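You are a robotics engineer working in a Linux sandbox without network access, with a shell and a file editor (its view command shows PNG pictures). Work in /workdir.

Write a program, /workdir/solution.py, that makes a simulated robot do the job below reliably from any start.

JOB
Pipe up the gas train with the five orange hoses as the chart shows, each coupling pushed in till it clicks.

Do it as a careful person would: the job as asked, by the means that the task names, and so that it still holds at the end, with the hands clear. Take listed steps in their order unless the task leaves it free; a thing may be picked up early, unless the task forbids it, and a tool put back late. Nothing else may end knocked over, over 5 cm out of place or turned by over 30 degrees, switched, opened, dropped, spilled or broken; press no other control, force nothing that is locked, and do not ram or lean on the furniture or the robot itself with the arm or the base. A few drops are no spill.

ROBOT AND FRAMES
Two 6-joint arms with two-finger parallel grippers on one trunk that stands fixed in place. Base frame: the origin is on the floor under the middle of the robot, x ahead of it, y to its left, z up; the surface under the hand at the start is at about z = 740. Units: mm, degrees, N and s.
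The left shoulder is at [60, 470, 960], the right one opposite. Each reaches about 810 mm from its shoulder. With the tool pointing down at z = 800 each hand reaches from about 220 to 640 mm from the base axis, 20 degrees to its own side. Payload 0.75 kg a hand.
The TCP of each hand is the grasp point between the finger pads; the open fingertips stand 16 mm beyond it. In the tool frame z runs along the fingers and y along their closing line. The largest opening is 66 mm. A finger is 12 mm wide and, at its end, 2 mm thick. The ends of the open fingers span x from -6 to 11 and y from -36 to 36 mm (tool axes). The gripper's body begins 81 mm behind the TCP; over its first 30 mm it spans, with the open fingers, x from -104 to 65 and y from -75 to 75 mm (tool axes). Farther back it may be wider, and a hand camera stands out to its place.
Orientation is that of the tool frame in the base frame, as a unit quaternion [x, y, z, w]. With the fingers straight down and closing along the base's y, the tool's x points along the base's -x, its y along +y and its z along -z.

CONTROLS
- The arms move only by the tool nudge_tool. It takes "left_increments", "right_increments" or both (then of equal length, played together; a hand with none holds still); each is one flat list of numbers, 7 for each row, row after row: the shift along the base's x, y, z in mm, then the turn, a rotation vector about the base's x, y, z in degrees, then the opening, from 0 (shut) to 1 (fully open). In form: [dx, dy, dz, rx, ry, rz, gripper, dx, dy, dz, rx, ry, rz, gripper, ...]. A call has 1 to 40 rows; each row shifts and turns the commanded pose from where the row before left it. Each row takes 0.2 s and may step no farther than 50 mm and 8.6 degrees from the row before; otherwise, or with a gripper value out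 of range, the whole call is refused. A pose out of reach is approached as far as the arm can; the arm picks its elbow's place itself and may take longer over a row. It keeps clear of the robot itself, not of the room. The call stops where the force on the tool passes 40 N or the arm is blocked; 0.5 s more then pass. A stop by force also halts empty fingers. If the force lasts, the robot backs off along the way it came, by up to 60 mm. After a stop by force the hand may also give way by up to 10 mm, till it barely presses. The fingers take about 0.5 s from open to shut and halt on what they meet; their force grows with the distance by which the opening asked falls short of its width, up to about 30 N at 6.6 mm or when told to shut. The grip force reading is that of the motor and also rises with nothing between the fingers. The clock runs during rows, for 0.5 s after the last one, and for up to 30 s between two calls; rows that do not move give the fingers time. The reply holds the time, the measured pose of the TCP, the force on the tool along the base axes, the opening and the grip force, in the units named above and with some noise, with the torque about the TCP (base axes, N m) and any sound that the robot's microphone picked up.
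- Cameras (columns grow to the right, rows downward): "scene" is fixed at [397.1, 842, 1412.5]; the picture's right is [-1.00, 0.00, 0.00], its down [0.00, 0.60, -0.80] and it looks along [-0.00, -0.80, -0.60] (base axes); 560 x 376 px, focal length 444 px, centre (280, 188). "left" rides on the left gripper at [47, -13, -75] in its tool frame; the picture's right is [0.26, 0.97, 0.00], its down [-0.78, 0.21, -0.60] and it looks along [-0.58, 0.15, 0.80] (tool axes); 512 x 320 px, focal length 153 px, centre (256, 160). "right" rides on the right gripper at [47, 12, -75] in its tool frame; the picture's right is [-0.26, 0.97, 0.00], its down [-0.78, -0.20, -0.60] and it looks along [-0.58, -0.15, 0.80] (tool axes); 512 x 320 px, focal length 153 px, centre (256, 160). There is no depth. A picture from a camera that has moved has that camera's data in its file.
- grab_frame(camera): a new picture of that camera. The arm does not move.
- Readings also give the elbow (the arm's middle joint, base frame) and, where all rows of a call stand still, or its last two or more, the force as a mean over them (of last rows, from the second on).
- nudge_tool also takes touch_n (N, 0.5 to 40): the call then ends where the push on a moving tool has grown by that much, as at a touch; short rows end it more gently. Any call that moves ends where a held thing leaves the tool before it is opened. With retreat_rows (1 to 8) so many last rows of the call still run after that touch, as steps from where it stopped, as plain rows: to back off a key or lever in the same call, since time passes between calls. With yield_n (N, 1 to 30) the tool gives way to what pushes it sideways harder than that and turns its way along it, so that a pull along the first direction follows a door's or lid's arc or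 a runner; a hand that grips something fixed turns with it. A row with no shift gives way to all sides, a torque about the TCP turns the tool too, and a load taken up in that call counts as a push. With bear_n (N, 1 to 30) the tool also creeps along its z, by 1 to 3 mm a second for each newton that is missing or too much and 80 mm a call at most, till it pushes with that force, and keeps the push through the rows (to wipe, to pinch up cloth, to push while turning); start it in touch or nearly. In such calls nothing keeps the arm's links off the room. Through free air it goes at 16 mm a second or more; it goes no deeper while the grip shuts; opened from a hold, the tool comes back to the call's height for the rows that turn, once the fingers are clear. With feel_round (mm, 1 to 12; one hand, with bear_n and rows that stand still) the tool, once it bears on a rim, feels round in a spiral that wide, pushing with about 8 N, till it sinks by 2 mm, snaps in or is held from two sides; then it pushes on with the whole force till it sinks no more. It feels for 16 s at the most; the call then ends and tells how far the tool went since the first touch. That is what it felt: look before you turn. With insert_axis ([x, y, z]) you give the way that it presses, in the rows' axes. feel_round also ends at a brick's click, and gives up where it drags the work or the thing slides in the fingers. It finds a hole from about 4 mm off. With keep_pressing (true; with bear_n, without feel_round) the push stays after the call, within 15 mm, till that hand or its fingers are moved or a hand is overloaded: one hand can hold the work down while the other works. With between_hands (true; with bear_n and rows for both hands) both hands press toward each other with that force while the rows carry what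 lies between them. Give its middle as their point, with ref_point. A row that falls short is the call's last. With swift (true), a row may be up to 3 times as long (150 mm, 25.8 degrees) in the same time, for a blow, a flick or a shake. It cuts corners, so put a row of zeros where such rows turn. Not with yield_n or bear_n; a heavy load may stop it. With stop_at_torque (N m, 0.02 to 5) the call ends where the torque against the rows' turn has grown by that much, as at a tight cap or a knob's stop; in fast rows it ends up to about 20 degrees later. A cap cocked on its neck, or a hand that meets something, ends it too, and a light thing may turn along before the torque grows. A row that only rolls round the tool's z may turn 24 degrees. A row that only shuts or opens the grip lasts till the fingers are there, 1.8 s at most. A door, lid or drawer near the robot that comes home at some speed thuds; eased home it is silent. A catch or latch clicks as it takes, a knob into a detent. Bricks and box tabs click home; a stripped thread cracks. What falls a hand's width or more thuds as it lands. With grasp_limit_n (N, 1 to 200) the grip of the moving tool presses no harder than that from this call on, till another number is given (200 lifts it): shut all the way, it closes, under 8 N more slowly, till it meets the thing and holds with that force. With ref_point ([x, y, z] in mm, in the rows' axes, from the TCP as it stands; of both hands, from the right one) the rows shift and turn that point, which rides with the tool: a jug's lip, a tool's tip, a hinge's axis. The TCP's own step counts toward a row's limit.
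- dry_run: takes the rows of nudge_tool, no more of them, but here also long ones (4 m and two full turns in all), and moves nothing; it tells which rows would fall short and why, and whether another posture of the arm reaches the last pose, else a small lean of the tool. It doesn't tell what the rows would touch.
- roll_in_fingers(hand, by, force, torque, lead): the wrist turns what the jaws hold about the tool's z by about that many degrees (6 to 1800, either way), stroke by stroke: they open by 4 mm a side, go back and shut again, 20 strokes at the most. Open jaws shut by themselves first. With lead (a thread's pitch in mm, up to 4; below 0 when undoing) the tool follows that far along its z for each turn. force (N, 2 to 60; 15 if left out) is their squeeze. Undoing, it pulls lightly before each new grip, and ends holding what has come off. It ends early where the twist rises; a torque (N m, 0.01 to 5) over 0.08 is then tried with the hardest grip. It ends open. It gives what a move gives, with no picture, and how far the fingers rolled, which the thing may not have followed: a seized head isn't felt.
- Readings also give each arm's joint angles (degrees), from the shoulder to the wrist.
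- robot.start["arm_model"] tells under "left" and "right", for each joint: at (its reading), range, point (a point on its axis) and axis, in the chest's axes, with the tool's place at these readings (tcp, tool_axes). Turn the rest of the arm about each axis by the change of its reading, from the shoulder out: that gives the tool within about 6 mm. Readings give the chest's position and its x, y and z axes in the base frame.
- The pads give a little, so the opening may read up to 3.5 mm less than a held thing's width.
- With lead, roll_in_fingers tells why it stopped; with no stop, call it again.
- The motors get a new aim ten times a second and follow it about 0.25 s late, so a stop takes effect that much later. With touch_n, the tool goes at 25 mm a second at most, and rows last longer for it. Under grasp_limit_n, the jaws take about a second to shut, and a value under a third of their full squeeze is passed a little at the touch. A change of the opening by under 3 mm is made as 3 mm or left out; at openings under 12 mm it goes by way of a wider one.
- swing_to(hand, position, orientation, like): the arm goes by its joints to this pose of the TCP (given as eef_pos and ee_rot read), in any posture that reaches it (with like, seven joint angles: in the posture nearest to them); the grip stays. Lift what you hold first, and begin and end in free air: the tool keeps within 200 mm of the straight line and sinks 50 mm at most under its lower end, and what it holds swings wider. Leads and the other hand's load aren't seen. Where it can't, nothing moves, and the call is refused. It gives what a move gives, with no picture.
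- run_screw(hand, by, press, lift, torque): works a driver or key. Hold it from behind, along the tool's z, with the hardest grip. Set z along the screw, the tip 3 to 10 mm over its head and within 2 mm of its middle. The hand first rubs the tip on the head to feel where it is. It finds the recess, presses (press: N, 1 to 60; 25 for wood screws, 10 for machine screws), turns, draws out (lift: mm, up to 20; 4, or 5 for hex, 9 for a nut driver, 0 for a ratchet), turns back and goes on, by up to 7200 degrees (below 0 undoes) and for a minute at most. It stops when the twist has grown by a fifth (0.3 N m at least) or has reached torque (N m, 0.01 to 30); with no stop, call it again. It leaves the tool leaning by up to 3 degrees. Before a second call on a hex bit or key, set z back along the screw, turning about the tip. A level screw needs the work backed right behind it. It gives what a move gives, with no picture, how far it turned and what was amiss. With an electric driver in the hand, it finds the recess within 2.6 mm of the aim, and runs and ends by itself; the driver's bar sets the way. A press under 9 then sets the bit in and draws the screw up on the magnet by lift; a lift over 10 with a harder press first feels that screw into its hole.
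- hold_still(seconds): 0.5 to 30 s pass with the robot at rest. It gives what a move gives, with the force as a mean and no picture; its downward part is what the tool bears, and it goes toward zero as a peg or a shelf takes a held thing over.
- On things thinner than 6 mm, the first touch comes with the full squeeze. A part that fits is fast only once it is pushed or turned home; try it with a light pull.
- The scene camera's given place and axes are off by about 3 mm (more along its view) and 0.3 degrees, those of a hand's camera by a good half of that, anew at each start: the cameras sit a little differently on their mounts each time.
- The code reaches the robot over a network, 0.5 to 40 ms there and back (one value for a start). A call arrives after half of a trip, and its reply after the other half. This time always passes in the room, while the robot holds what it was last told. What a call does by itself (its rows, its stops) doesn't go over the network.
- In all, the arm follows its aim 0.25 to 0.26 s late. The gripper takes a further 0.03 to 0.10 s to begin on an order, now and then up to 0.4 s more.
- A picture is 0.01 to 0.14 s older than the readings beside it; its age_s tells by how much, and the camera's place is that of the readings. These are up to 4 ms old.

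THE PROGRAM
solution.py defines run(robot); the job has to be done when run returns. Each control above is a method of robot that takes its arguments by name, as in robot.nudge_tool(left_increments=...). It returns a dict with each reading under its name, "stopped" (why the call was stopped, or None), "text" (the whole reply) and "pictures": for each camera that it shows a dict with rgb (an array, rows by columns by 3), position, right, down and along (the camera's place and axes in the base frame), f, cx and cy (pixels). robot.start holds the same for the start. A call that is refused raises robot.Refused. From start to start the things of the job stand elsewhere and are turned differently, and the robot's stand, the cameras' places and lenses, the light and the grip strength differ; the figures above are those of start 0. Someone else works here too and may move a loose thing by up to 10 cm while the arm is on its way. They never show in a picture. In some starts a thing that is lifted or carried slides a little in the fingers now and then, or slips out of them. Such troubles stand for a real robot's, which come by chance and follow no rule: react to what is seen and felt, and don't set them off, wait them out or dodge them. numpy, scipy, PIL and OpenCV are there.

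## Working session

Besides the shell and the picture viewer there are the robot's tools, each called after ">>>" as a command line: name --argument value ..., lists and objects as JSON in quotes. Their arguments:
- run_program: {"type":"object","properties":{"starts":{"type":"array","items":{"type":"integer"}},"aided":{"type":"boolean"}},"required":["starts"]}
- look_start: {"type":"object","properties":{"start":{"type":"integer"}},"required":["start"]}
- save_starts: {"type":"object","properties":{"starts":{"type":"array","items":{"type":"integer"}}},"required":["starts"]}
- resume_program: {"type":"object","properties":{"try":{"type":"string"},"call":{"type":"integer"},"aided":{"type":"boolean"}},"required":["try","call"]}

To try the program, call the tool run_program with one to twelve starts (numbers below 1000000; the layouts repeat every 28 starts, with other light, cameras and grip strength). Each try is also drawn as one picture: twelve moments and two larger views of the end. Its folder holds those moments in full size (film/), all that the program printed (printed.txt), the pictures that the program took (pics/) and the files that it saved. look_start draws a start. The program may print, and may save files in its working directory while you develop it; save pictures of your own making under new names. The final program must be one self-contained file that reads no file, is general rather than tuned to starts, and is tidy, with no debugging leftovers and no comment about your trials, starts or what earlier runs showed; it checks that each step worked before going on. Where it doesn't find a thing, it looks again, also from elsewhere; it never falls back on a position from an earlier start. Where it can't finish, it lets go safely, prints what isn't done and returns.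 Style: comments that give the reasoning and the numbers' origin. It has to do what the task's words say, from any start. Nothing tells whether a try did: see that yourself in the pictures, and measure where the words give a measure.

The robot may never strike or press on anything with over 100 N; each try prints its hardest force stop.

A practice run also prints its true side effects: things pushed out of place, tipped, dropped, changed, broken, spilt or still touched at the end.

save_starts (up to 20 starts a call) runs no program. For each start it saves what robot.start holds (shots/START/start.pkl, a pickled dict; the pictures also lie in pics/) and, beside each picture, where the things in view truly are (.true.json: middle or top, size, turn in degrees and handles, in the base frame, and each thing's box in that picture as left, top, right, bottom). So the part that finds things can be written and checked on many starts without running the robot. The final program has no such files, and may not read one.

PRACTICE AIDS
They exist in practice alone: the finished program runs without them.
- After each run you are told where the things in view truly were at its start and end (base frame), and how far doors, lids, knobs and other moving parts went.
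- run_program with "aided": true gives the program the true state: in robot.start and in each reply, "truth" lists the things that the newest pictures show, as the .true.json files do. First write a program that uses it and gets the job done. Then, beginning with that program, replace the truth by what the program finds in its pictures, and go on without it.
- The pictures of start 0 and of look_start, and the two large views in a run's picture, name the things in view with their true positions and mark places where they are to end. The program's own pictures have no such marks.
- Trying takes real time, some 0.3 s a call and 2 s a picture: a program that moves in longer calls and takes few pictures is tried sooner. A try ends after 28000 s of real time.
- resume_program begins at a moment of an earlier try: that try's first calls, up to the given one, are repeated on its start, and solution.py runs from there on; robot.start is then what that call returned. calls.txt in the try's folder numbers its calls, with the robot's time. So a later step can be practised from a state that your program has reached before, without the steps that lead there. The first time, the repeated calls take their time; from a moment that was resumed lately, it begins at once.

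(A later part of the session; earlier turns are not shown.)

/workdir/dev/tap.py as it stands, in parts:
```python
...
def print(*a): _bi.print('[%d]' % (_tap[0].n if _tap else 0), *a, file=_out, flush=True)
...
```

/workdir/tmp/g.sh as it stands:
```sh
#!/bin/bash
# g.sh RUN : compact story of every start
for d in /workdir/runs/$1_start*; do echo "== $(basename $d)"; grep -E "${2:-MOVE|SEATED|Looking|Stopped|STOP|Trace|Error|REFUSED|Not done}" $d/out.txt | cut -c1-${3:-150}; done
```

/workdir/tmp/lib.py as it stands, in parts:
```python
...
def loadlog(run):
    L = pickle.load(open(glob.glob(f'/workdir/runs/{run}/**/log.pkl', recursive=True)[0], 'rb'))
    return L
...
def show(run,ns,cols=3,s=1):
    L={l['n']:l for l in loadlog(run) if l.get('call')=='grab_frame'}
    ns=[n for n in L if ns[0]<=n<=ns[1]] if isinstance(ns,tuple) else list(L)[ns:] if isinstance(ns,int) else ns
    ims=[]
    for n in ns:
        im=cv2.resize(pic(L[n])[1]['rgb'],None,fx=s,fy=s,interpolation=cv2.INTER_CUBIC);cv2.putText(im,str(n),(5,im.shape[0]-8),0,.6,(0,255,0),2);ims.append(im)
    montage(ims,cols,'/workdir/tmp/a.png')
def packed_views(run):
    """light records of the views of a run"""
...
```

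>>> run_program --starts '[15,16,17,18,19,20,21,22,23,24,25,26]' --aided true

```text
start 15: the program ran to its end; ended at 825 s after 569 calls; force stops 0; side effects: none; picture: runs/024_start15/film.png
truly, at the start (base frame, mm): gas hose middle [316.0, 297.0, 744.0]; hose coupling middle [351.0, 475.0, 747.0], turned -12.0 degrees; hose coupling middle [277.0, 119.0, 747.0], turned 168.0 degrees; gas hose middle [327.0, -68.0, 744.0]; hose coupling middle [319.0, 113.0, 747.0], turned 2.0 degrees; hose coupling middle [332.0, -250.0, 747.0], turned -178.0 degrees; gas hose middle [388.0, 243.0, 744.0]; hose coupling middle [400.0, 424.0, 747.0], turned -4.0 degrees; hose coupling middle [373.0, 62.0, 747.0], turned 176.0 degrees; gas hose middle [460.0, 63.0, 747.0]; hose coupling middle [463.0, 245.0, 748.0], turned 0.0 degrees; hose coupling middle [449.0, -118.0, 747.0], turned 176.0 degrees; gas hose middle [473.0, 183.0, 744.0]; hose coupling middle [501.0, 362.0, 747.0], turned -9.0 degrees; hose coupling middle [443.0, 3.0, 747.0], turned 171.0 degrees; hose chart middle [757.0, -46.0, 913.0], turned -107.0 degrees
truly, at the end (base frame, mm): gas hose middle [550.0, 242.0, 960.0]; hose coupling middle [555.0, 347.0, 877.0], turned 48.0 degrees; hose coupling middle [555.0, 140.0, 877.0], turned 61.0 degrees; gas hose middle [556.0, -116.0, 965.0]; hose coupling middle [555.0, -20.0, 877.0], turned 21.0 degrees; hose coupling middle [554.0, -206.0, 877.0], turned 80.0 degrees; gas hose middle [548.0, 185.0, 967.0]; hose coupling middle [555.0, 96.0, 877.0], turned 115.0 degrees; hose coupling middle [556.0, 254.0, 877.0], turned 137.0 degrees; gas hose middle [542.0, -172.0, 968.0]; hose coupling middle [555.0, -250.0, 877.0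], turned 111.0 degrees; hose coupling middle [555.0, -113.0, 877.0], turned 132.0 degrees; gas hose middle [542.0, 125.0, 961.0]; hose coupling middle [555.0, 25.0, 877.0], turned 80.0 degrees; hose coupling middle [555.0, 210.0, 877.0], turned 150.0 degrees; yellow tray middle [400.0, -505.0, 757.0], turned -90.0 degrees
real 999 s, 569 calls

start 16: the program ran to its end; ended at 774 s after 541 calls; force stops 0; side effects: none; picture: runs/024_start16/film.png
truly, at the start (base frame, mm): gas hose middle [267.0, 8.0, 744.0]; hose coupling middle [258.0, 189.0, 747.0], turned 2.0 degrees; hose coupling middle [272.0, -173.0, 747.0], turned -178.0 degrees; gas hose middle [330.0, -135.0, 744.0]; hose coupling middle [342.0, 46.0, 747.0], turned -4.0 degrees; hose coupling middle [314.0, -316.0, 747.0], turned 176.0 degrees; gas hose middle [403.0, -17.0, 744.0]; hose coupling middle [426.0, 163.0, 747.0], turned -10.0 degrees; hose coupling middle [384.0, -198.0, 747.0], turned 175.0 degrees; gas hose middle [432.0, -191.0, 746.0]; hose coupling middle [460.0, -13.0, 756.0], turned -13.0 degrees; hose coupling middle [421.0, -372.0, 747.0], turned -180.0 degrees; gas hose middle [444.0, 105.0, 744.0]; hose coupling middle [428.0, 285.0, 747.0], turned 5.0 degrees; hose coupling middle [458.0, -77.0, 747.0], turned -175.0 degrees; hose chart middle [750.0, -39.0, 913.0], turned -80.0 degrees
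truly, at the end (base frame, mm): gas hose middle [561.0, 19.0, 964.0]; hose coupling middle [555.0, 111.0, 877.0], turned 120.0 degrees; hose coupling middle [556.0, -75.0, 877.0], turned 131.0 degrees; gas hose middle [554.0, -284.0, 971.0]; hose coupling middle [555.0, -212.0, 877.0], turned 18.0 degrees; hose coupling middle [555.0, -349.0, 877.0], turned 42.0 degrees; gas hose middle [557.0, 145.0, 960.0]; hose coupling middle [554.0, 248.0, 877.0], turned 130.0 degrees; hose coupling middle [555.0, 40.0, 877.0], turned 140.0 degrees; gas hose middle [543.0, -205.0, 962.0]; hose coupling middle [555.0, -305.0, 877.0], turned 115.0 degrees; hose coupling middle [555.0, -119.0, 877.0], turned 134.0 degrees; gas hose middle [554.0, 72.0, 969.0]; hose coupling middle [555.0, 155.0, 878.0], turned 50.0 degrees; hose coupling middle [555.0, -5.0, 877.0], turned 72.0 degrees; sealing ring middle [335.0, 520.0, 746.0], turned -90.0 degrees
real 928 s, 541 calls

start 17: the program ran to its end; ended at 922 s after 648 calls; force stops 0; side effects: none; picture: runs/024_start17/film.png
truly, at the start (base frame, mm): gas hose middle [231.0, 246.0, 744.0]; hose coupling middle [221.0, 427.0, 747.0], turned 3.0 degrees; hose coupling middle [237.0, 65.0, 747.0], turned -177.0 degrees; gas hose middle [265.0, -69.0, 744.0]; hose coupling middle [277.0, 113.0, 747.0], turned -4.0 degrees; hose coupling middle [251.0, -250.0, 747.0], turned 176.0 degrees; gas hose middle [347.0, 230.0, 744.0]; hose coupling middle [362.0, 410.0, 747.0], turned -5.0 degrees; hose coupling middle [329.0, 49.0, 747.0], turned 175.0 degrees; gas hose middle [347.0, 4.0, 744.0]; hose coupling middle [369.0, 184.0, 747.0], turned -8.0 degrees; hose coupling middle [321.0, -175.0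, 747.0], turned 172.0 degrees; gas hose middle [418.0, 219.0, 744.0]; hose coupling middle [449.0, 398.0, 747.0], turned -10.0 degrees; hose coupling middle [384.0, 40.0, 747.0], turned 170.0 degrees
truly, at the end (base frame, mm): gas hose middle [507.0, 181.0, 969.0]; hose coupling middle [505.0, 96.0, 877.0], turned 131.0 degrees; hose coupling middle [506.0, 254.0, 877.0], turned 122.0 degrees; gas hose middle [512.0, -179.0, 970.0]; hose coupling middle [505.0, -113.0, 877.0], turned 157.0 degrees; hose coupling middle [505.0, -250.0, 877.0], turned 130.0 degrees; gas hose middle [502.0, -116.0, 964.0]; hose coupling middle [505.0, -19.0, 877.0], turned 70.0 degrees; hose coupling middle [504.0, -206.0, 877.0], turned -10.0 degrees; gas hose middle [502.0, 118.0, 964.0]; hose coupling middle [504.0, 211.0, 877.0], turned 122.0 degrees; hose coupling middle [505.0, 25.0, 877.0], turned 126.0 degrees; gas hose middle [491.0, 251.0, 954.0]; hose coupling middle [504.0, 140.0, 877.0], turned 58.0 degrees; hose coupling middle [505.0, 347.0, 877.0], turned 143.0 degrees; yellow tray middle [350.0, -505.0, 757.0], turned -90.0 degrees
real 1102 s, 648 calls

start 18: the program ran to its end; ended at 727 s after 534 calls; force stops 0; side effects: none; picture: runs/024_start18/film.png
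truly, at the start (base frame, mm): gas hose middle [253.0, 51.0, 744.0]; hose coupling middle [274.0, 232.0, 747.0], turned -7.0 degrees; hose coupling middle [230.0, -129.0, 747.0], turned 173.0 degrees; gas hose middle [278.0, -192.0, 744.0]; hose coupling middle [297.0, -11.0, 747.0], turned -7.0 degrees; hose coupling middle [256.0, -372.0, 747.0], turned 173.0 degrees; gas hose middle [416.0, -64.0, 746.0]; hose coupling middle [439.0, 116.0, 748.0], turned -10.0 degrees; hose coupling middle [398.0, -245.0, 747.0], turned 176.0 degrees; gas hose middle [351.0, -138.0, 744.0]; hose coupling middle [364.0, 43.0, 747.0], turned -5.0 degrees; hose coupling middle [335.0, -319.0, 747.0], turned 176.0 degrees; gas hose middle [424.0, 56.0, 744.0]; hose coupling middle [403.0, 236.0, 747.0], turned 6.0 degrees; hose coupling middle [443.0, -125.0, 747.0], turned -174.0 degrees; hose chart middle [726.0, -6.0, 913.0], turned -89.0 degrees
truly, at the end (base frame, mm): gas hose middle [510.0, 22.0, 968.0]; hose coupling middle [505.0, 105.0, 877.0], turned 51.0 degrees; hose coupling middle [505.0, -55.0, 877.0], turned 60.0 degrees; gas hose middle [502.0, -335.0, 972.0]; hose coupling middle [505.0, -263.0, 877.0], turned 50.0 degrees; hose coupling middle [504.0, -400.0, 878.0], turned 41.0 degrees; gas hose middle [507.0, -31.0, 965.0]; hose coupling middle [505.0, 60.0, 877.0], turned 130.0 degrees; hose coupling middle [505.0, -125.0, 877.0], turned 100.0 degrees; gas hose middle [508.0, -266.0, 964.0]; hose coupling middle [505.0, -170.0, 877.0], turned 50.0 degrees; hose coupling middle [505.0, -356.0, 877.0], turned 25.0 degrees; gas hose middle [501.0, 91.0, 960.0]; hose coupling middle [505.0, 197.0, 877.0], turned 50.0 degrees; hose coupling middle [504.0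, -11.0, 877.0], turned 34.0 degrees; sealing ring middle [285.0, 470.0, 746.0], turned -90.0 degrees
real 863 s, 534 calls

start 19: the program ran to its end; ended at 985 s after 688 calls; force stops 0; side effects: none; picture: runs/024_start19/film.png
truly, at the start (base frame, mm): gas hose middle [292.0, -51.0, 744.0]; hose coupling middle [288.0, 131.0, 747.0], turned 1.0 degrees; hose coupling middle [294.0, -232.0, 747.0], turned -179.0 degrees; gas hose middle [328.0, -222.0, 744.0]; hose coupling middle [319.0, -40.0, 747.0], turned 2.0 degrees; hose coupling middle [335.0, -403.0, 747.0], turned -177.0 degrees; gas hose middle [483.0, -75.0, 744.0]; hose coupling middle [488.0, 106.0, 747.0], turned -5.0 degrees; hose coupling middle [485.0, -257.0, 747.0], turned -179.0 degrees; gas hose middle [428.0, -227.0, 744.0]; hose coupling middle [461.0, -48.0, 747.0], turned -8.0 degrees; hose coupling middle [380.0, -402.0, 747.0], turned 164.0 degrees; gas hose middle [459.0, 40.0, 744.0]; hose coupling middle [479.0, 220.0, 747.0], turned -8.0 degrees; hose coupling middle [438.0, -141.0, 747.0], turned 173.0 degrees
truly, at the end (base frame, mm): gas hose middle [552.0, -257.0, 964.0]; hose coupling middle [555.0, -355.0, 877.0], turned 107.0 degrees; hose coupling middle [555.0, -170.0, 877.0], turned 137.0 degrees; gas hose middle [549.0, -334.0, 971.0]; hose coupling middle [555.0, -262.0, 877.0], turned 48.0 degrees; hose coupling middle [554.0, -400.0, 877.0], turned 56.0 degrees; gas hose middle [553.0, 95.0, 960.0]; hose coupling middle [554.0, 198.0, 877.0], turned 126.0 degrees; hose coupling middle [555.0, -10.0, 877.0], turned 144.0 degrees; gas hose middle [555.0, -31.0, 964.0]; hose coupling middle [555.0, 61.0, 877.0], turned 120.0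 degrees; hose coupling middle [555.0, -126.0, 877.0], turned 140.0 degrees; gas hose middle [559.0, 27.0, 968.0]; hose coupling middle [555.0, 105.0, 877.0], turned 111.0 degrees; hose coupling middle [555.0, -55.0, 877.0], turned 104.0 degrees; sealing ring middle [335.0, 470.0, 746.0], turned -90.0 degrees
real 1136 s, 688 calls

start 20: the program ran to its end; ended at 826 s after 582 calls; force stops 0; side effects: none; picture: runs/024_start20/film.png
truly, at the start (base frame, mm): gas hose middle [296.0, 197.0, 744.0]; hose coupling middle [303.0, 378.0, 747.0], turned -2.0 degrees; hose coupling middle [287.0, 15.0, 747.0], turned 178.0 degrees; gas hose middle [350.0, -87.0, 750.0]; hose coupling middle [276.0, 78.0, 752.0], turned 25.0 degrees; hose coupling middle [421.0, -255.0, 748.0], turned -157.0 degrees; gas hose middle [486.0, 29.0, 744.0]; hose coupling middle [475.0, 210.0, 747.0], turned 3.0 degrees; hose coupling middle [493.0, -153.0, 747.0], turned -178.0 degrees; gas hose middle [381.0, -152.0, 744.0]; hose coupling middle [393.0, 29.0, 747.0], turned -2.0 degrees; hose coupling middle [363.0, -333.0, 747.0], turned 175.0 degrees; gas hose middle [348.0, 52.0, 744.0]; hose coupling middle [408.0, 224.0, 747.0], turned -18.0 degrees; hose coupling middle [286.0, -119.0, 747.0], turned 163.0 degrees
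truly, at the end (base frame, mm): gas hose middle [549.0, 200.0, 959.0]; hose coupling middle [555.0, 90.0, 877.0], turned 89.0 degrees; hose coupling middle [555.0, 297.0, 877.0], turned 135.0 degrees; gas hose middle [547.0, -161.0, 964.0]; hose coupling middle [554.0, -255.0, 877.0], turned -129.0 degrees; hose coupling middle [556.0, -70.0, 877.0], turned 12.0 degrees; gas hose middle [546.0, 121.0, 968.0]; hose coupling middle [555.0, 204.0, 877.0], turned 16.0 degrees; hose coupling middle [555.0, 45.0, 877.0], turned 81.0 degrees; gas hose middle [542.0, -221.0, 968.0]; hose coupling middle [555.0, -299.0, 877.0], turned 114.0 degrees; hose coupling middle [555.0, -163.0, 877.0], turned 134.0 degrees; gas hose middle [559.0, 69.0, 964.0]; hose coupling middle [555.0, 160.0, 877.0], turned 130.0 degrees; hose coupling middle [555.0, -25.0, 877.0], turned 131.0 degrees; sealing ring middle [335.0, 570.0, 746.0], turned -90.0 degrees
real 972 s, 582 calls

start 21: the program ran to its end; ended at 707 s after 505 calls; force stops 8, the hardest at 65 N; side effects: gas hose2 is still touched; gas hose4 is still touched; picture: runs/024_start21/film.png
truly, at the start (base frame, mm): gas hose middle [322.0, 140.0, 744.0]; hose coupling middle [371.0, 314.0, 747.0], turned -16.0 degrees; hose coupling middle [270.0, -34.0, 747.0], turned 164.0 degrees; gas hose middle [427.0, -90.0, 751.0]; hose coupling middle [524.0, 63.0, 759.0], turned -33.0 degrees; hose coupling middle [328.0, -243.0, 747.0], turned 148.0 degrees; gas hose middle [430.0, 15.0, 744.0]; hose coupling middle [369.0, 186.0, 747.0], turned 21.0 degrees; hose coupling middle [481.0, -159.0, 747.0], turned -164.0 degrees; gas hose middle [415.0, -172.0, 744.0]; hose coupling middle [417.0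, 10.0, 747.0], turned 2.0 degrees; hose coupling middle [405.0, -353.0, 747.0], turned 178.0 degrees; gas hose middle [449.0, 101.0, 744.0]; hose coupling middle [419.0, 280.0, 747.0], turned 8.0 degrees; hose coupling middle [483.0, -77.0, 747.0], turned -166.0 degrees
truly, at the end (base frame, mm): gas hose middle [588.0, 68.0, 956.0]; hose coupling middle [556.0, -4.0, 877.0], turned 121.0 degrees; hose coupling middle [555.0, 154.0, 877.0], turned 126.0 degrees; gas hose middle [568.0, -30.0, 899.0]; hose coupling middle [600.0, 54.0, 765.0], turned 132.0 degrees; hose coupling middle [554.0, -119.0, 877.0], turned 24.0 degrees; gas hose middle [542.0, 131.0, 922.0]; hose coupling middle [555.0, 247.0, 877.0], turned 51.0 degrees; hose coupling middle [554.0, 40.0, 877.0], turned 80.0 degrees; gas hose middle [559.0, -285.0, 971.0]; hose coupling middle [555.0, -212.0, 877.0], turned 50.0 degrees; hose coupling middle [554.0, -349.0, 877.0], turned 78.0 degrees; gas hose middle [563.0, 49.0, 953.0]; hose coupling middle [555.0, 111.0, 878.0], turned 79.0 degrees; hose coupling middle [555.0, -75.0, 877.0], turned 56.0 degrees; hose chart middle [764.0, -176.0, 913.0], turned -99.0 degrees
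real 908 s, 505 calls

start 22: the program ran to its end; ended at 833 s after 592 calls; force stops 0; side effects: none; picture: runs/024_start22/film.png
truly, at the start (base frame, mm): gas hose middle [246.0, 140.0, 744.0]; hose coupling middle [276.0, 319.0, 747.0], turned -10.0 degrees; hose coupling middle [214.0, -38.0, 747.0], turned 170.0 degrees; gas hose middle [243.0, -227.0, 744.0]; hose coupling middle [274.0, -48.0, 747.0], turned -10.0 degrees; hose coupling middle [210.0, -406.0, 747.0], turned 170.0 degrees; gas hose middle [307.0, -14.0, 744.0]; hose coupling middle [284.0, 166.0, 747.0], turned 6.0 degrees; hose coupling middle [326.0, -195.0, 747.0], turned -173.0 degrees; gas hose middle [396.0, -179.0, 744.0]; hose coupling middle [355.0, -2.0, 747.0], turned 13.0 degrees; hose coupling middle [434.0, -357.0, 747.0], turned -167.0 degrees; gas hose middle [395.0, 80.0, 744.0]; hose coupling middle [364.0, 259.0, 747.0], turned 9.0 degrees; hose coupling middle [423.0, -99.0, 747.0], turned -171.0 degrees
truly, at the end (base frame, mm): gas hose middle [508.0, 91.0, 961.0]; hose coupling middle [505.0, 197.0, 877.0], turned 48.0 degrees; hose coupling middle [505.0, -10.0, 877.0], turned 25.0 degrees; gas hose middle [508.0, -262.0, 964.0]; hose coupling middle [505.0, -170.0, 877.0], turned 155.0 degrees; hose coupling middle [505.0, -356.0, 877.0], turned 108.0 degrees; gas hose middle [505.0, 27.0, 968.0]; hose coupling middle [505.0, 105.0, 877.0], turned 120.0 degrees; hose coupling middle [505.0, -55.0, 877.0], turned 129.0 degrees; gas hose middle [509.0, -335.0, 971.0]; hose coupling middle [505.0, -262.0, 877.0], turned 49.0 degrees; hose coupling middle [505.0, -400.0, 877.0], turned 50.0 degrees; gas hose middle [502.0, -35.0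, 964.0]; hose coupling middle [505.0, 61.0, 877.0], turned 69.0 degrees; hose coupling middle [504.0, -126.0, 877.0], turned 59.0 degrees; sealing ring middle [285.0, 470.0, 746.0], turned -90.0 degrees
real 958 s, 592 calls

start 23: the program ran to its end; ended at 754 s after 544 calls; force stops 0; side effects: none; picture: runs/024_start23/film.png
truly, at the start (base frame, mm): gas hose middle [336.0, 231.0, 744.0]; hose coupling middle [370.0, 409.0, 747.0], turned -11.0 degrees; hose coupling middle [290.0, 55.0, 747.0], turned 164.0 degrees; gas hose middle [426.0, -79.0, 744.0]; hose coupling middle [493.0, 89.0, 747.0], turned -25.0 degrees; hose coupling middle [366.0, -251.0, 747.0], turned 162.0 degrees; gas hose middle [321.0, 146.0, 747.0]; hose coupling middle [341.0, 327.0, 747.0], turned -7.0 degrees; hose coupling middle [299.0, -34.0, 747.0], turned 174.0 degrees; gas hose middle [450.0, -44.0, 748.0]; hose coupling middle [409.0, 133.0, 747.0], turned 14.0 degrees; hose coupling middle [486.0, -223.0, 747.0], turned -169.0 degrees; gas hose middle [396.0, 101.0, 744.0]; hose coupling middle [427.0, 280.0, 747.0], turned -13.0 degrees; hose coupling middle [372.0, -79.0, 747.0], turned 173.0 degrees; hose chart middle [710.0, -11.0, 913.0], turned -95.0 degrees
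truly, at the end (base frame, mm): gas hose middle [554.0, 176.0, 969.0]; hose coupling middle [555.0, 255.0, 877.0], turned 53.0 degrees; hose coupling middle [555.0, 96.0, 877.0], turned 18.0 degrees; gas hose middle [540.0, -168.0, 965.0]; hose coupling middle [554.0, -249.0, 877.0], turned 52.0 degrees; hose coupling middle [556.0, -113.0, 877.0], turned 133.0 degrees; gas hose middle [551.0, 242.0, 960.0]; hose coupling middle [555.0, 140.0, 877.0], turned -72.0 degrees; hose coupling middle [555.0, 347.0, 877.0], turned -172.0 degrees; gas hose middle [548.0, 119.0, 965.0]; hose coupling middle [555.0, 211.0, 877.0], turned -49.0 degrees; hose coupling middle [555.0, 25.0, 877.0], turned 118.0 degrees; gas hose middle [555.0, -116.0, 965.0]; hose coupling middle [555.0, -20.0, 877.0], turned 22.0 degrees; hose coupling middle [554.0, -206.0, 877.0], turned 53.0 degrees; yellow tray middle [400.0, -505.0, 757.0], turned -90.0 degrees
real 956 s, 544 calls

start 24: the program ran to its end; ended at 817 s after 574 calls; force stops 0; side effects: none; picture: runs/024_start24/film.png
truly, at the start (base frame, mm): gas hose middle [242.0, 177.0, 744.0]; hose coupling middle [263.0, 357.0, 747.0], turned -7.0 degrees; hose coupling middle [219.0, -3.0, 747.0], turned 173.0 degrees; gas hose middle [354.0, -97.0, 748.0]; hose coupling middle [272.0, 64.0, 748.0], turned 31.0 degrees; hose coupling middle [416.0, -267.0, 747.0], turned -162.0 degrees; gas hose middle [310.0, 30.0, 744.0]; hose coupling middle [308.0, 212.0, 747.0], turned 1.0 degrees; hose coupling middle [308.0, -151.0, 747.0], turned -179.0 degrees; gas hose middle [337.0, -157.0, 744.0]; hose coupling middle [392.0, 15.0, 747.0], turned -25.0 degrees; hose coupling middle [313.0, -336.0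, 747.0], turned 179.0 degrees; gas hose middle [399.0, 158.0, 744.0]; hose coupling middle [379.0, 339.0, 747.0], turned 6.0 degrees; hose coupling middle [415.0, -22.0, 747.0], turned -174.0 degrees; hose chart middle [702.0, -24.0, 913.0], turned -105.0 degrees
truly, at the end (base frame, mm): gas hose middle [508.0, 122.0, 968.0]; hose coupling middle [505.0, 205.0, 877.0], turned 53.0 degrees; hose coupling middle [505.0, 45.0, 877.0], turned 52.0 degrees; gas hose middle [508.0, -235.0, 971.0]; hose coupling middle [505.0, -162.0, 877.0], turned 50.0 degrees; hose coupling middle [505.0, -300.0, 877.0], turned 92.0 degrees; gas hose middle [500.0, 70.0, 964.0]; hose coupling middle [505.0, 161.0, 877.0], turned 117.0 degrees; hose coupling middle [505.0, -25.0, 877.0], turned 129.0 degrees; gas hose middle [492.0, -155.0, 961.0]; hose coupling middle [505.0, -255.0, 877.0], turned 103.0 degrees; hose coupling middle [505.0, -69.0, 877.0], turned 132.0 degrees; gas hose middle [504.0, 191.0, 960.0]; hose coupling middle [505.0, 90.0, 877.0], turned 45.0 degrees; hose coupling middle [505.0, 297.0, 877.0], turned 75.0 degrees; yellow tray middle [350.0, -555.0, 757.0], turned -90.0 degrees
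real 968 s, 574 calls

start 25: the program ran to its end; ended at 795 s after 572 calls; force stops 0; side effects: none; picture: runs/024_start25/film.png
truly, at the start (base frame, mm): gas hose middle [298.0, 52.0, 744.0]; hose coupling middle [310.0, 234.0, 747.0], turned -4.0 degrees; hose coupling middle [282.0, -128.0, 747.0], turned 176.0 degrees; gas hose middle [326.0, -237.0, 744.0]; hose coupling middle [309.0, -56.0, 747.0], turned 5.0 degrees; hose coupling middle [340.0, -418.0, 747.0], turned -175.0 degrees; gas hose middle [431.0, -85.0, 746.0]; hose coupling middle [416.0, 96.0, 747.0], turned 5.0 degrees; hose coupling middle [435.0, -267.0, 748.0], turned -180.0 degrees; gas hose middle [443.0, -227.0, 744.0]; hose coupling middle [399.0, -51.0, 747.0], turned 14.0 degrees; hose coupling middle [485.0, -403.0, 747.0], turned -166.0 degrees; gas hose middle [458.0, -16.0, 744.0]; hose coupling middle [442.0, 165.0, 747.0], turned 4.0 degrees; hose coupling middle [470.0, -197.0, 747.0], turned -175.0 degrees; hose chart middle [728.0, -213.0, 913.0], turned -90.0 degrees
truly, at the end (base frame, mm): gas hose middle [560.0, 21.0, 968.0]; hose coupling middle [555.0, 105.0, 877.0], turned 50.0 degrees; hose coupling middle [555.0, -55.0, 877.0], turned 41.0 degrees; gas hose middle [558.0, -261.0, 965.0]; hose coupling middle [555.0, -170.0, 877.0], turned 172.0 degrees; hose coupling middle [555.0, -355.0, 878.0], turned 129.0 degrees; gas hose middle [557.0, 95.0, 960.0]; hose coupling middle [555.0, 197.0, 877.0], turned 158.0 degrees; hose coupling middle [555.0, -10.0, 877.0], turned 110.0 degrees; gas hose middle [554.0, -334.0, 971.0]; hose coupling middle [555.0, -262.0, 877.0], turned 51.0 degrees; hose coupling middle [555.0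, -400.0, 877.0], turned 37.0 degrees; gas hose middle [553.0, -35.0, 964.0]; hose coupling middle [555.0, 60.0, 877.0], turned 70.0 degrees; hose coupling middle [555.0, -126.0, 877.0], turned 60.0 degrees; sealing ring middle [335.0, 470.0, 746.0], turned -90.0 degrees
real 910 s, 572 calls

start 26: the program ran to its end; ended at 389 s after 278 calls; force stops 10, the hardest at 57 N; side effects: gas hose0 is still touched; picture: runs/024_start26/film.png
truly, at the start (base frame, mm): gas hose middle [267.0, 59.0, 744.0]; hose coupling middle [259.0, 240.0, 747.0], turned 2.0 degrees; hose coupling middle [272.0, -123.0, 747.0], turned -178.0 degrees; gas hose middle [329.0, -123.0, 744.0]; hose coupling middle [311.0, 58.0, 747.0], turned 5.0 degrees; hose coupling middle [344.0, -304.0, 747.0], turned -175.0 degrees; gas hose middle [559.0, 29.0, 825.0]; hose coupling middle [429.0, -29.0, 758.0], turned -86.0 degrees; hose coupling middle [690.0, 95.0, 761.0], turned 139.0 degrees; gas hose middle [440.0, -51.0, 769.0]; hose coupling middle [447.0, 126.0, 750.0], turned -29.0 degrees; hose coupling middle [434.0, -230.0, 749.0], turned -166.0 degrees; gas hose middle [430.0, -54.0, 765.0]; hose coupling middle [497.0, 112.0, 749.0], turned -46.0 degrees; hose coupling middle [377.0, -226.0, 748.0], turned 179.0 degrees
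truly, at the end (base frame, mm): gas hose middle [518.0, -14.0, 936.0]; hose coupling middle [555.0, 110.0, 877.0], turned 55.0 degrees; hose coupling middle [554.0, -76.0, 877.0], turned 57.0 degrees; gas hose middle [555.0, -285.0, 971.0]; hose coupling middle [555.0, -212.0, 877.0], turned 52.0 degrees; hose coupling middle [554.0, -350.0, 877.0], turned 40.0 degrees; gas hose middle [558.0, 29.0, 825.0]; hose coupling middle [427.0, -28.0, 759.0], turned -88.0 degrees; hose coupling middle [689.0, 95.0, 761.0], turned 139.0 degrees; gas hose middle [456.0, 104.0, 872.0]; hose coupling middle [360.0, 197.0, 758.0], turned 68.0 degrees; hose coupling middle [555.0, 39.0, 877.0], turned -151.0 degrees; gas hose middle [428.0, -53.0, 765.0]; hose coupling middle [497.0, 112.0, 749.0], turned -47.0 degrees; hose chart middle [740.0, -116.0, 913.0], turned -101.0 degrees; sealing ring middle [335.0, 520.0, 746.0], turned -90.0 degrees
real 553 s, 278 calls
```

```bash
cd /workdir; tmp/g.sh 024 'Looking|Letting|Stopped|STOP|Trace|Error|REFUSED|Not done|MOVE None|SEATED.*False|INSPECT.*None|left in' 170; grep -E "MOVE|traced|found" runs/024_start21/out.txt runs/024_start26/out.txt | cut -c15-260
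```

```text
== 024_start15
== 024_start16
== 024_start17
[63] Looking again: the stem could not be lined up
[73] left in DRYER OUT None
[206] Looking again: the stem could not be lined up
[216] left in DRYER OUT None
== 024_start18
== 024_start19
== 024_start20
== 024_start21
[480] MOVE None bare left cost 2.6 [621.6  31.9 922. ] [ 0.4  0.8 -0.5] None [-45.2  53.   44.7  37.7  41.6  24.5]
[486] Looking again: the hose is not between the fingers
[488] STOP left None [] [-16.8 -17.3  37.7]
[490] STOP left stopped in row 3 (left hand): the force on the tool passed its limit at 51 N (the readings are from after the stop); the commanded pose is now the measure
[491] Looking again: the arm was stopped on its way
[492] STOP left stopped in row 3 (left hand): the force on the tool passed its limit at 46 N (the readings are from after the stop); the commanded pose is now the measure
[493] Looking again: the arm was stopped on its way
[494] STOP left stopped in row 4 (left hand): the force on the tool passed its limit at 53 N (the readings are from after the stop); the commanded pose is now the measure
[495] Looking again: the arm was stopped on its way
[496] STOP left stopped in row 3 (left hand): the force on the tool passed its limit at 59 N (the readings are from after the stop); the commanded pose is now the measure
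[497] Looking again: the arm was stopped on its way
[498] STOP left stopped in row 3 (left hand): the force on the tool passed its limit at 65 N (the readings are from after the stop); the commanded pose is now the measure
[499] Looking again: the arm was stopped on its way
[500] STOP left stopped in row 3 (left hand): the force on the tool passed its limit at 59 N (the readings are from after the stop); the commanded pose is now the measure
[501] Looking again: the arm was stopped on its way
[502] STOP left stopped in row 3 (left hand): the force on the tool passed its limit at 54 N (the readings are from after the stop); the commanded pose is now the measure
[503] Looking again: the arm was stopped on its way
[504] STOP left stopped in row 3 (left hand): the force on the tool passed its limit at 53 N (the readings are from after the stop); the commanded pose is now the measure
[505] Stopped: the arm was stopped on its way
[505] Not done: FLASK IN
== 024_start22
[175] Looking again: the stem could not be lined up
[182] left in DRYER OUT None
== 024_start23
== 024_start24
== 024_start25
== 024_start26
[259] STOP right stopped in row 4 (right hand): the force on the tool passed its limit at 46 N (the readings are from after the stop); the commanded pose is now the measu
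[261] STOP right stopped in row 3 (right hand): the force on the tool passed its limit at 46 N (the readings are from after the stop); the commanded pose is now the measu
[262] Looking again: the arm was stopped on its way
[263] STOP right stopped in row 3 (right hand): the force on the tool passed its limit at 50 N (the readings are from after the stop); the commanded pose is now the measu
[264] Looking again: the arm was stopped on its way
[265] STOP right stopped in row 3 (right hand): the force on the tool passed its limit at 57 N (the readings are from after the stop); the commanded pose is now the measu
[266] Looking again: the arm was stopped on its way
[267] STOP right stopped in row 3 (right hand): the force on the tool passed its limit at 49 N (the readings are from after the stop); the commanded pose is now the measu
[268] Looking again: the arm was stopped on its way
[269] STOP right stopped in row 3 (right hand): the force on the tool passed its limit at 50 N (the readings are from after the stop); the commanded pose is now the measu
[270] Looking again: the arm was stopped on its way
[271] STOP right stopped in row 3 (right hand): the force on the tool passed its limit at 51 N (the readings are from after the stop); the commanded pose is now the measu
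[272] Looking again: the arm was stopped on its way
[273] STOP right stopped in row 3 (right hand): the force on the tool passed its limit at 51 N (the readings are from after the stop); the commanded pose is now the measu
[274] Looking again: the arm was stopped on its way
[275] STOP right stopped in row 3 (right hand): the force on the tool passed its limit at 50 N (the readings are from after the stop); the commanded pose is now the measu
[276] Looking again: the arm was stopped on its way
[277] STOP right stopped in row 2 (right hand): the force on the tool passed its limit at 51 N (the readings are from after the stop); the commanded pose is now the measu
[278] Stopped: the arm was stopped on its way
[278] Not done: NITROGEN OUT
[278] Not done: WASHER IN
[278] Not done: TRAP OUT
[278] Not done: DRYER OUT
[278] Not done: FLASK IN
21/out.txt:[28] found [(0.93, [([272.0, -38.0, 749.0], 0.75, 0.0), ([375.0, 310.0, 747.0], 0.48, 1.3)]), (0.97, [([372.0, 180.0, 748.0], 0.61, 2.7), ([482.0, -165.0, 747.0], 0.45, 4.3)]), (0.95, [([485.0, -83.0, 748.0], 0.59, 2.6)]), (0.95, [([32
21/out.txt:[28] MOVE WASHER IN  left cost 3.3 [272.  -37.9 749.2] [-0.3 -1.  -0.1] 138 [ -60.4   43.7   86.3  -30.5   36.  -112. ]
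21/out.txt:[63] traced q 0.96 4 [412.1 282.6 761.9] [-0.3  0.2 -0.9] dist 199 az 137
21/out.txt:[69] MOVE TRAP OUT  left cost 1.0 [413.  281.8 761.8] [-0.3  0.2 -0.9] None [ -51.    37.5  114.    68.3   56.8 -122.4]
21/out.txt:[115] found [(0.98, [([370.0, 180.0, 748.0], 0.6, 3.2), ([481.0, -165.0, 747.0], 0.46, 4.9)]), (0.97, [([484.0, -82.0, 748.0], 0.58, 3.3), ([420.0, 274.0, 749.0], 0.46, 4.1)]), (0.96, [([403.0, -359.0, 747.0], 0.56, 5.7), ([416.0, 5.0,
21/out.txt:[115] MOVE BUBBLER IN  right cost 5.8 [416.1   5.4 750.2] [-0.   1.  -0.1] -138 [ 46.1  50.5  72.7  29.6  41.7 113.5]
21/out.txt:[154] traced q 0.69 4 [ 441.4 -389.8  763.9] [-0.3 -0.2 -0.9] dist 207 az -124
21/out.txt:[161] MOVE FLASK OUT  right cost 1.1 [ 442.2 -387.5  762.4] [-0.3 -0.2 -0.9] None [  -4.6   27.8  125.4 -103.7  -36.    58.2]
21/out.txt:[222] found [(0.97, [([371.0, 181.0, 748.0], 0.58, 0.7), ([482.0, -164.0, 747.0], 0.48, 1.3)]), (0.96, [([481.0, -82.0, 749.0], 0.5, 1.3), ([419.0, 273.0, 753.0], 0.44, 1.6)])]
21/out.txt:[222] MOVE NITROGEN OUT  left cost 5.3 [371.  180.8 748. ] [-0.4  0.9 -0. ] -138 [-46.1  43.3  84.9   6.3  67.4  17.6]
21/out.txt:[263] traced q 0.91 4 [434.4  85.6 762.2] [-0.2 -0.2 -0.9] dist 200 az -128
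21/out.txt:[267] MOVE TRAP IN  left cost 0.6 [434.2  85.3 761.9] [-0.3 -0.2 -0.9] None [ -59.1   45.2   88.9 -119.6  -45.9   55.5]
21/out.txt:[311] found [(0.95, [([421.0, 275.0, 749.0], 0.53, 1.0), ([481.0, -82.0, 747.0], 0.53, 1.0)]), (0.85, [([502.0, -189.0, 747.0], 0.42, 1.7)])]
21/out.txt:[311] MOVE WASHER OUT  left cost 5.2 [420.6 275.3 748.8] [-0.1  1.  -0.1] -138 [-33.4  36.2  98.3  11.   53.9  41.8]
21/out.txt:[356] traced q 0.85 4 [456.  -64.  761.9] [-0.2 -0.3 -0.9] dist 197 az -121
21/out.txt:[360] MOVE DRYER IN  right cost 0.3 [455.6 -63.7 762.7] [-0.2 -0.3 -0.9] None [ 58.8  48.   85.8 -70.   42.2  94.9]
21/out.txt:[417] found [(0.89, [([374.0, -526.0, 748.0], 0.41, 1.7), ([502.0, -189.0, 747.0], 0.4, 1.8)]), (0.52, [([635.0, -62.0, 815.0], 0.33, 9.7)])]
21/out.txt:[417] MOVE DRYER OUT  right cost 6.1 [ 374.2 -526.   747.5] [-0.4 -0.9 -0.1] -138 [  4.9  28.1 120.3 -30.1  47.9 -38.9]
21/out.txt:[472] traced q 0.61 4 [636.5  92.  825.8] [-0.2  0.2 -1. ] dist 231 az 70
21/out.txt:[480] traced q 0.67 8 [684.7  93.6 850.9] [ 0.7  0.2 -0.7] dist 253 az 60
21/out.txt:[480] MOVE None bare left cost 2.6 [621.6  31.9 922. ] [ 0.4  0.8 -0.5] None [-45.2  53.   44.7  37.7  41.6  24.5]
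26/out.txt:[28] found [(0.93, [([346.0, -302.0, 747.0], 0.9, 0.0), ([314.0, 59.0, 748.0], 0.89, 0.0)]), (0.97, [([437.0, -229.0, 749.0], 0.88, 1.6), ([449.0, 128.0, 752.0], 0.84, 0.9)]), (0.93, [([381.0, -225.0, 746.0], 0.88, 3.1), ([497.0, 115.0
26/out.txt:[28] MOVE WASHER OUT  left cost 2.6 [260.9 242.6 747. ] [-0.1  1.  -0. ] -138 [-54.6  26.7 119.7  10.9  47.6  22.9]
26/out.txt:[70] traced q 0.86 4 [413.1 -28.6 761.7] [-0.3 -0.2 -0.9] dist 202 az -136
26/out.txt:[74] MOVE DRYER IN  right cost 0.5 [412.7 -28.6 762.4] [-0.3 -0.2 -0.9] None [ 64.2  50.4  77.5 -55.   50.2  91.5]
26/out.txt:[112] found [(0.94, [([346.0, -302.0, 747.0], 0.92, 0.0), ([310.0, 60.0, 750.0], 0.78, 0.0)]), (0.96, [([433.0, -227.0, 755.0], 0.91, 1.9), ([447.0, 129.0, 753.0], 0.83, 1.0)]), (0.93, [([379.0, -224.0, 747.0], 0.89, 3.0), ([496.0, 116
26/out.txt:[112] MOVE BUBBLER IN  right cost 2.8 [310.3  60.3 750.2] [-0.1  1.  -0. ] -138 [ 58.   47.2  80.7  34.6  33.3 114.6]
26/out.txt:[151] traced q 0.94 4 [ 438.9 -372.1  762.6] [-0.2 -0.3 -0.9] dist 201 az -126
26/out.txt:[158] MOVE FLASK OUT  right cost 0.8 [ 438.5 -372.   763.9] [-0.2 -0.3 -0.9] None [ -3.   27.8 126.9 -98.  -36.9  45.8]
26/out.txt:[212] found [(0.95, [([379.0, -224.0, 748.0], 0.88, 3.6), ([496.0, 116.0, 755.0], 0.63, 12.4)]), (0.97, [([436.0, -229.0, 748.0], 0.86, 0.7), ([447.0, 129.0, 752.0], 0.64, 0.8)]), (0.56, [([430.0, -26.0, 758.0], 0.45, 18.3)]), (0.67, [
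26/out.txt:[212] MOVE TRAP IN  right cost 3.6 [ 435.9 -228.6  748.4] [-0.1 -1.  -0.2] 138 [ 39.9  45.7  80.7 -15.6  68.9 -38.1]
```

View /workdir/runs/024_start26/film.png

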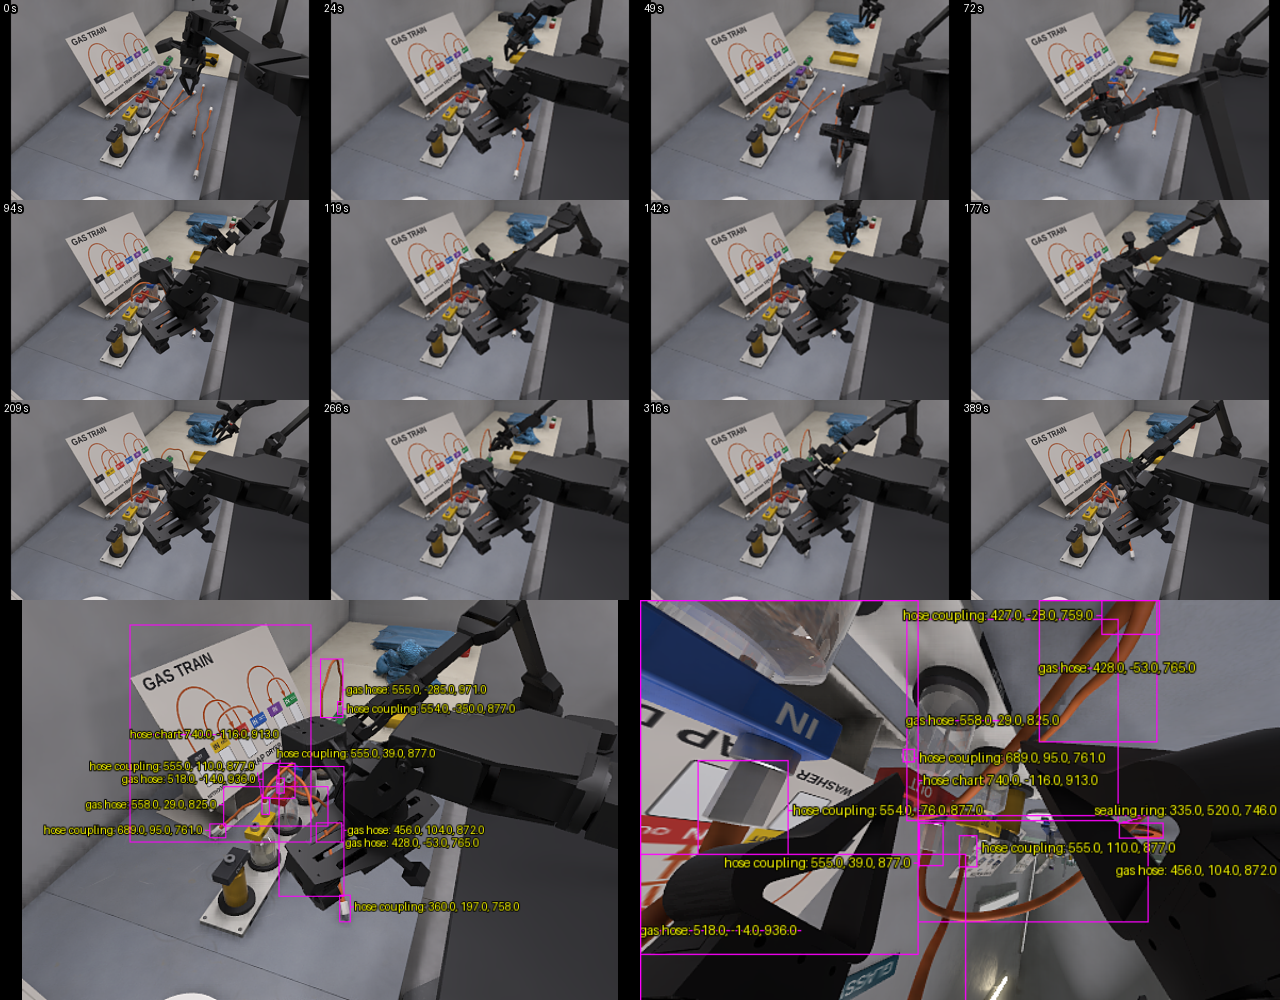

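```bash
cd /workdir; awk -F'[][]' '$2>=212 && $2<=262' runs/024_start26/out.txt | grep -E "seat az|SEATED|behind|STOP|push" | cut -c1-170; python - <<'E'
exec(open('/workdir/tmp/lib.py').read())
L=loadlog('024_start26')
for l in L:
    if 'call' in l and 250<=l['n']<=263 and l['call']!='grab_frame': print(l['n'],l['call'],l['r']['right_eef_pos'],l['r']['right_ft_force'],l['r']['right_grip_width'])
V=packed_views('024_start26');ns=[v['n'] for v in V if 220<v['n']<275];print(ns)
show('024_start26',ns[-6:],3,1.2)
E
ls runs/024_start26/film
```

```text
[226]    seat az 59 [ 41.9  48.3  58.3  32.7  26.3 -41.7] from [ 42.7  42.8  74.  -19.5  86.5 -36.6]
[240]    push 8 0 [ 0.1  0.1 -3.1] [ 3.9  1.2 12.3] 
[241]    push 11 0 [ 0.3 -0.3 -3.9] [ 3.3  0.1 19. ] 
[242]    push 13 0 [ 0.2 -0.3 -4.3] [-0.7  2.1 21.9] 
[243]    push 16 0 [ 0.2 -0.4 -4.7] [ 3.   1.6 25.9] 
[252]    behind 2.9056287767043614 7.3
[253]    push 9 0 [ 0.4  0.1 -0. ] [ 2.8  0.  18.2] 
[254]    push 11 0 [-0.2  0.5 -2.6] [ 0.5  1.5 18.4] heard: snap
[259] STOP right stopped in row 4 (right hand): the force on the tool passed its limit at 46 N (the readings are from after the stop); the commanded pose is now the measu
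[260] SEATED TRAP IN True -0.3 0
[261] STOP right stopped in row 3 (right hand): the force on the tool passed its limit at 46 N (the readings are from after the stop); the commanded pose is now the measu
250 nudge_tool [550.1, 40.9, 907.4] [-0.5, 1.2, 2.0] 23.5
251 nudge_tool [551.2, 39.2, 907.2] [0.1, 1.9, 2.9] 23.5
252 nudge_tool [551.0, 39.4, 907.2] [0.4, 0.3, 3.8] 7.3
253 nudge_tool [551.1, 39.9, 907.2] [2.6, 3.1, 18.9] 7.3
254 nudge_tool [550.5, 39.9, 904.7] [-0.3, 1.7, 18.1] 7.3
255 nudge_tool [550.6, 40.2, 903.6] [-1.5, -0.1, 3.8] 7.3
256 nudge_tool [551.2, 38.4, 901.6] [1.4, 1.8, 0.3] 23.5
257 nudge_tool [525.9, 13.1, 893.2] [13.4, 15.1, -9.6] 23.5
259 nudge_tool [499.7, 5.6, 875.2] [8.0, 5.4, -4.1] 23.5
260 swing_to [500.7, 6.3, 876.5] [11.3, 9.5, -5.4] 23.5
261 nudge_tool [491.8, 2.4, 871.3] [12.1, 10.2, -4.5] 66.1
262 swing_to [492.9, 2.5, 871.6] [11.2, 11.1, -7.9] 66.1
263 nudge_tool [490.2, -0.5, 867.5] [14.3, 12.8, -5.9] 66.1
[221, 226, 229, 231, 235, 247, 258]
00_0s.png
01_24s.png
02_49s.png
03_72s.png
04_94s.png
05_119s.png
06_142s.png
07_177s.png
08_209s.png
09_266s.png
10_316s.png
11_389s.png
```

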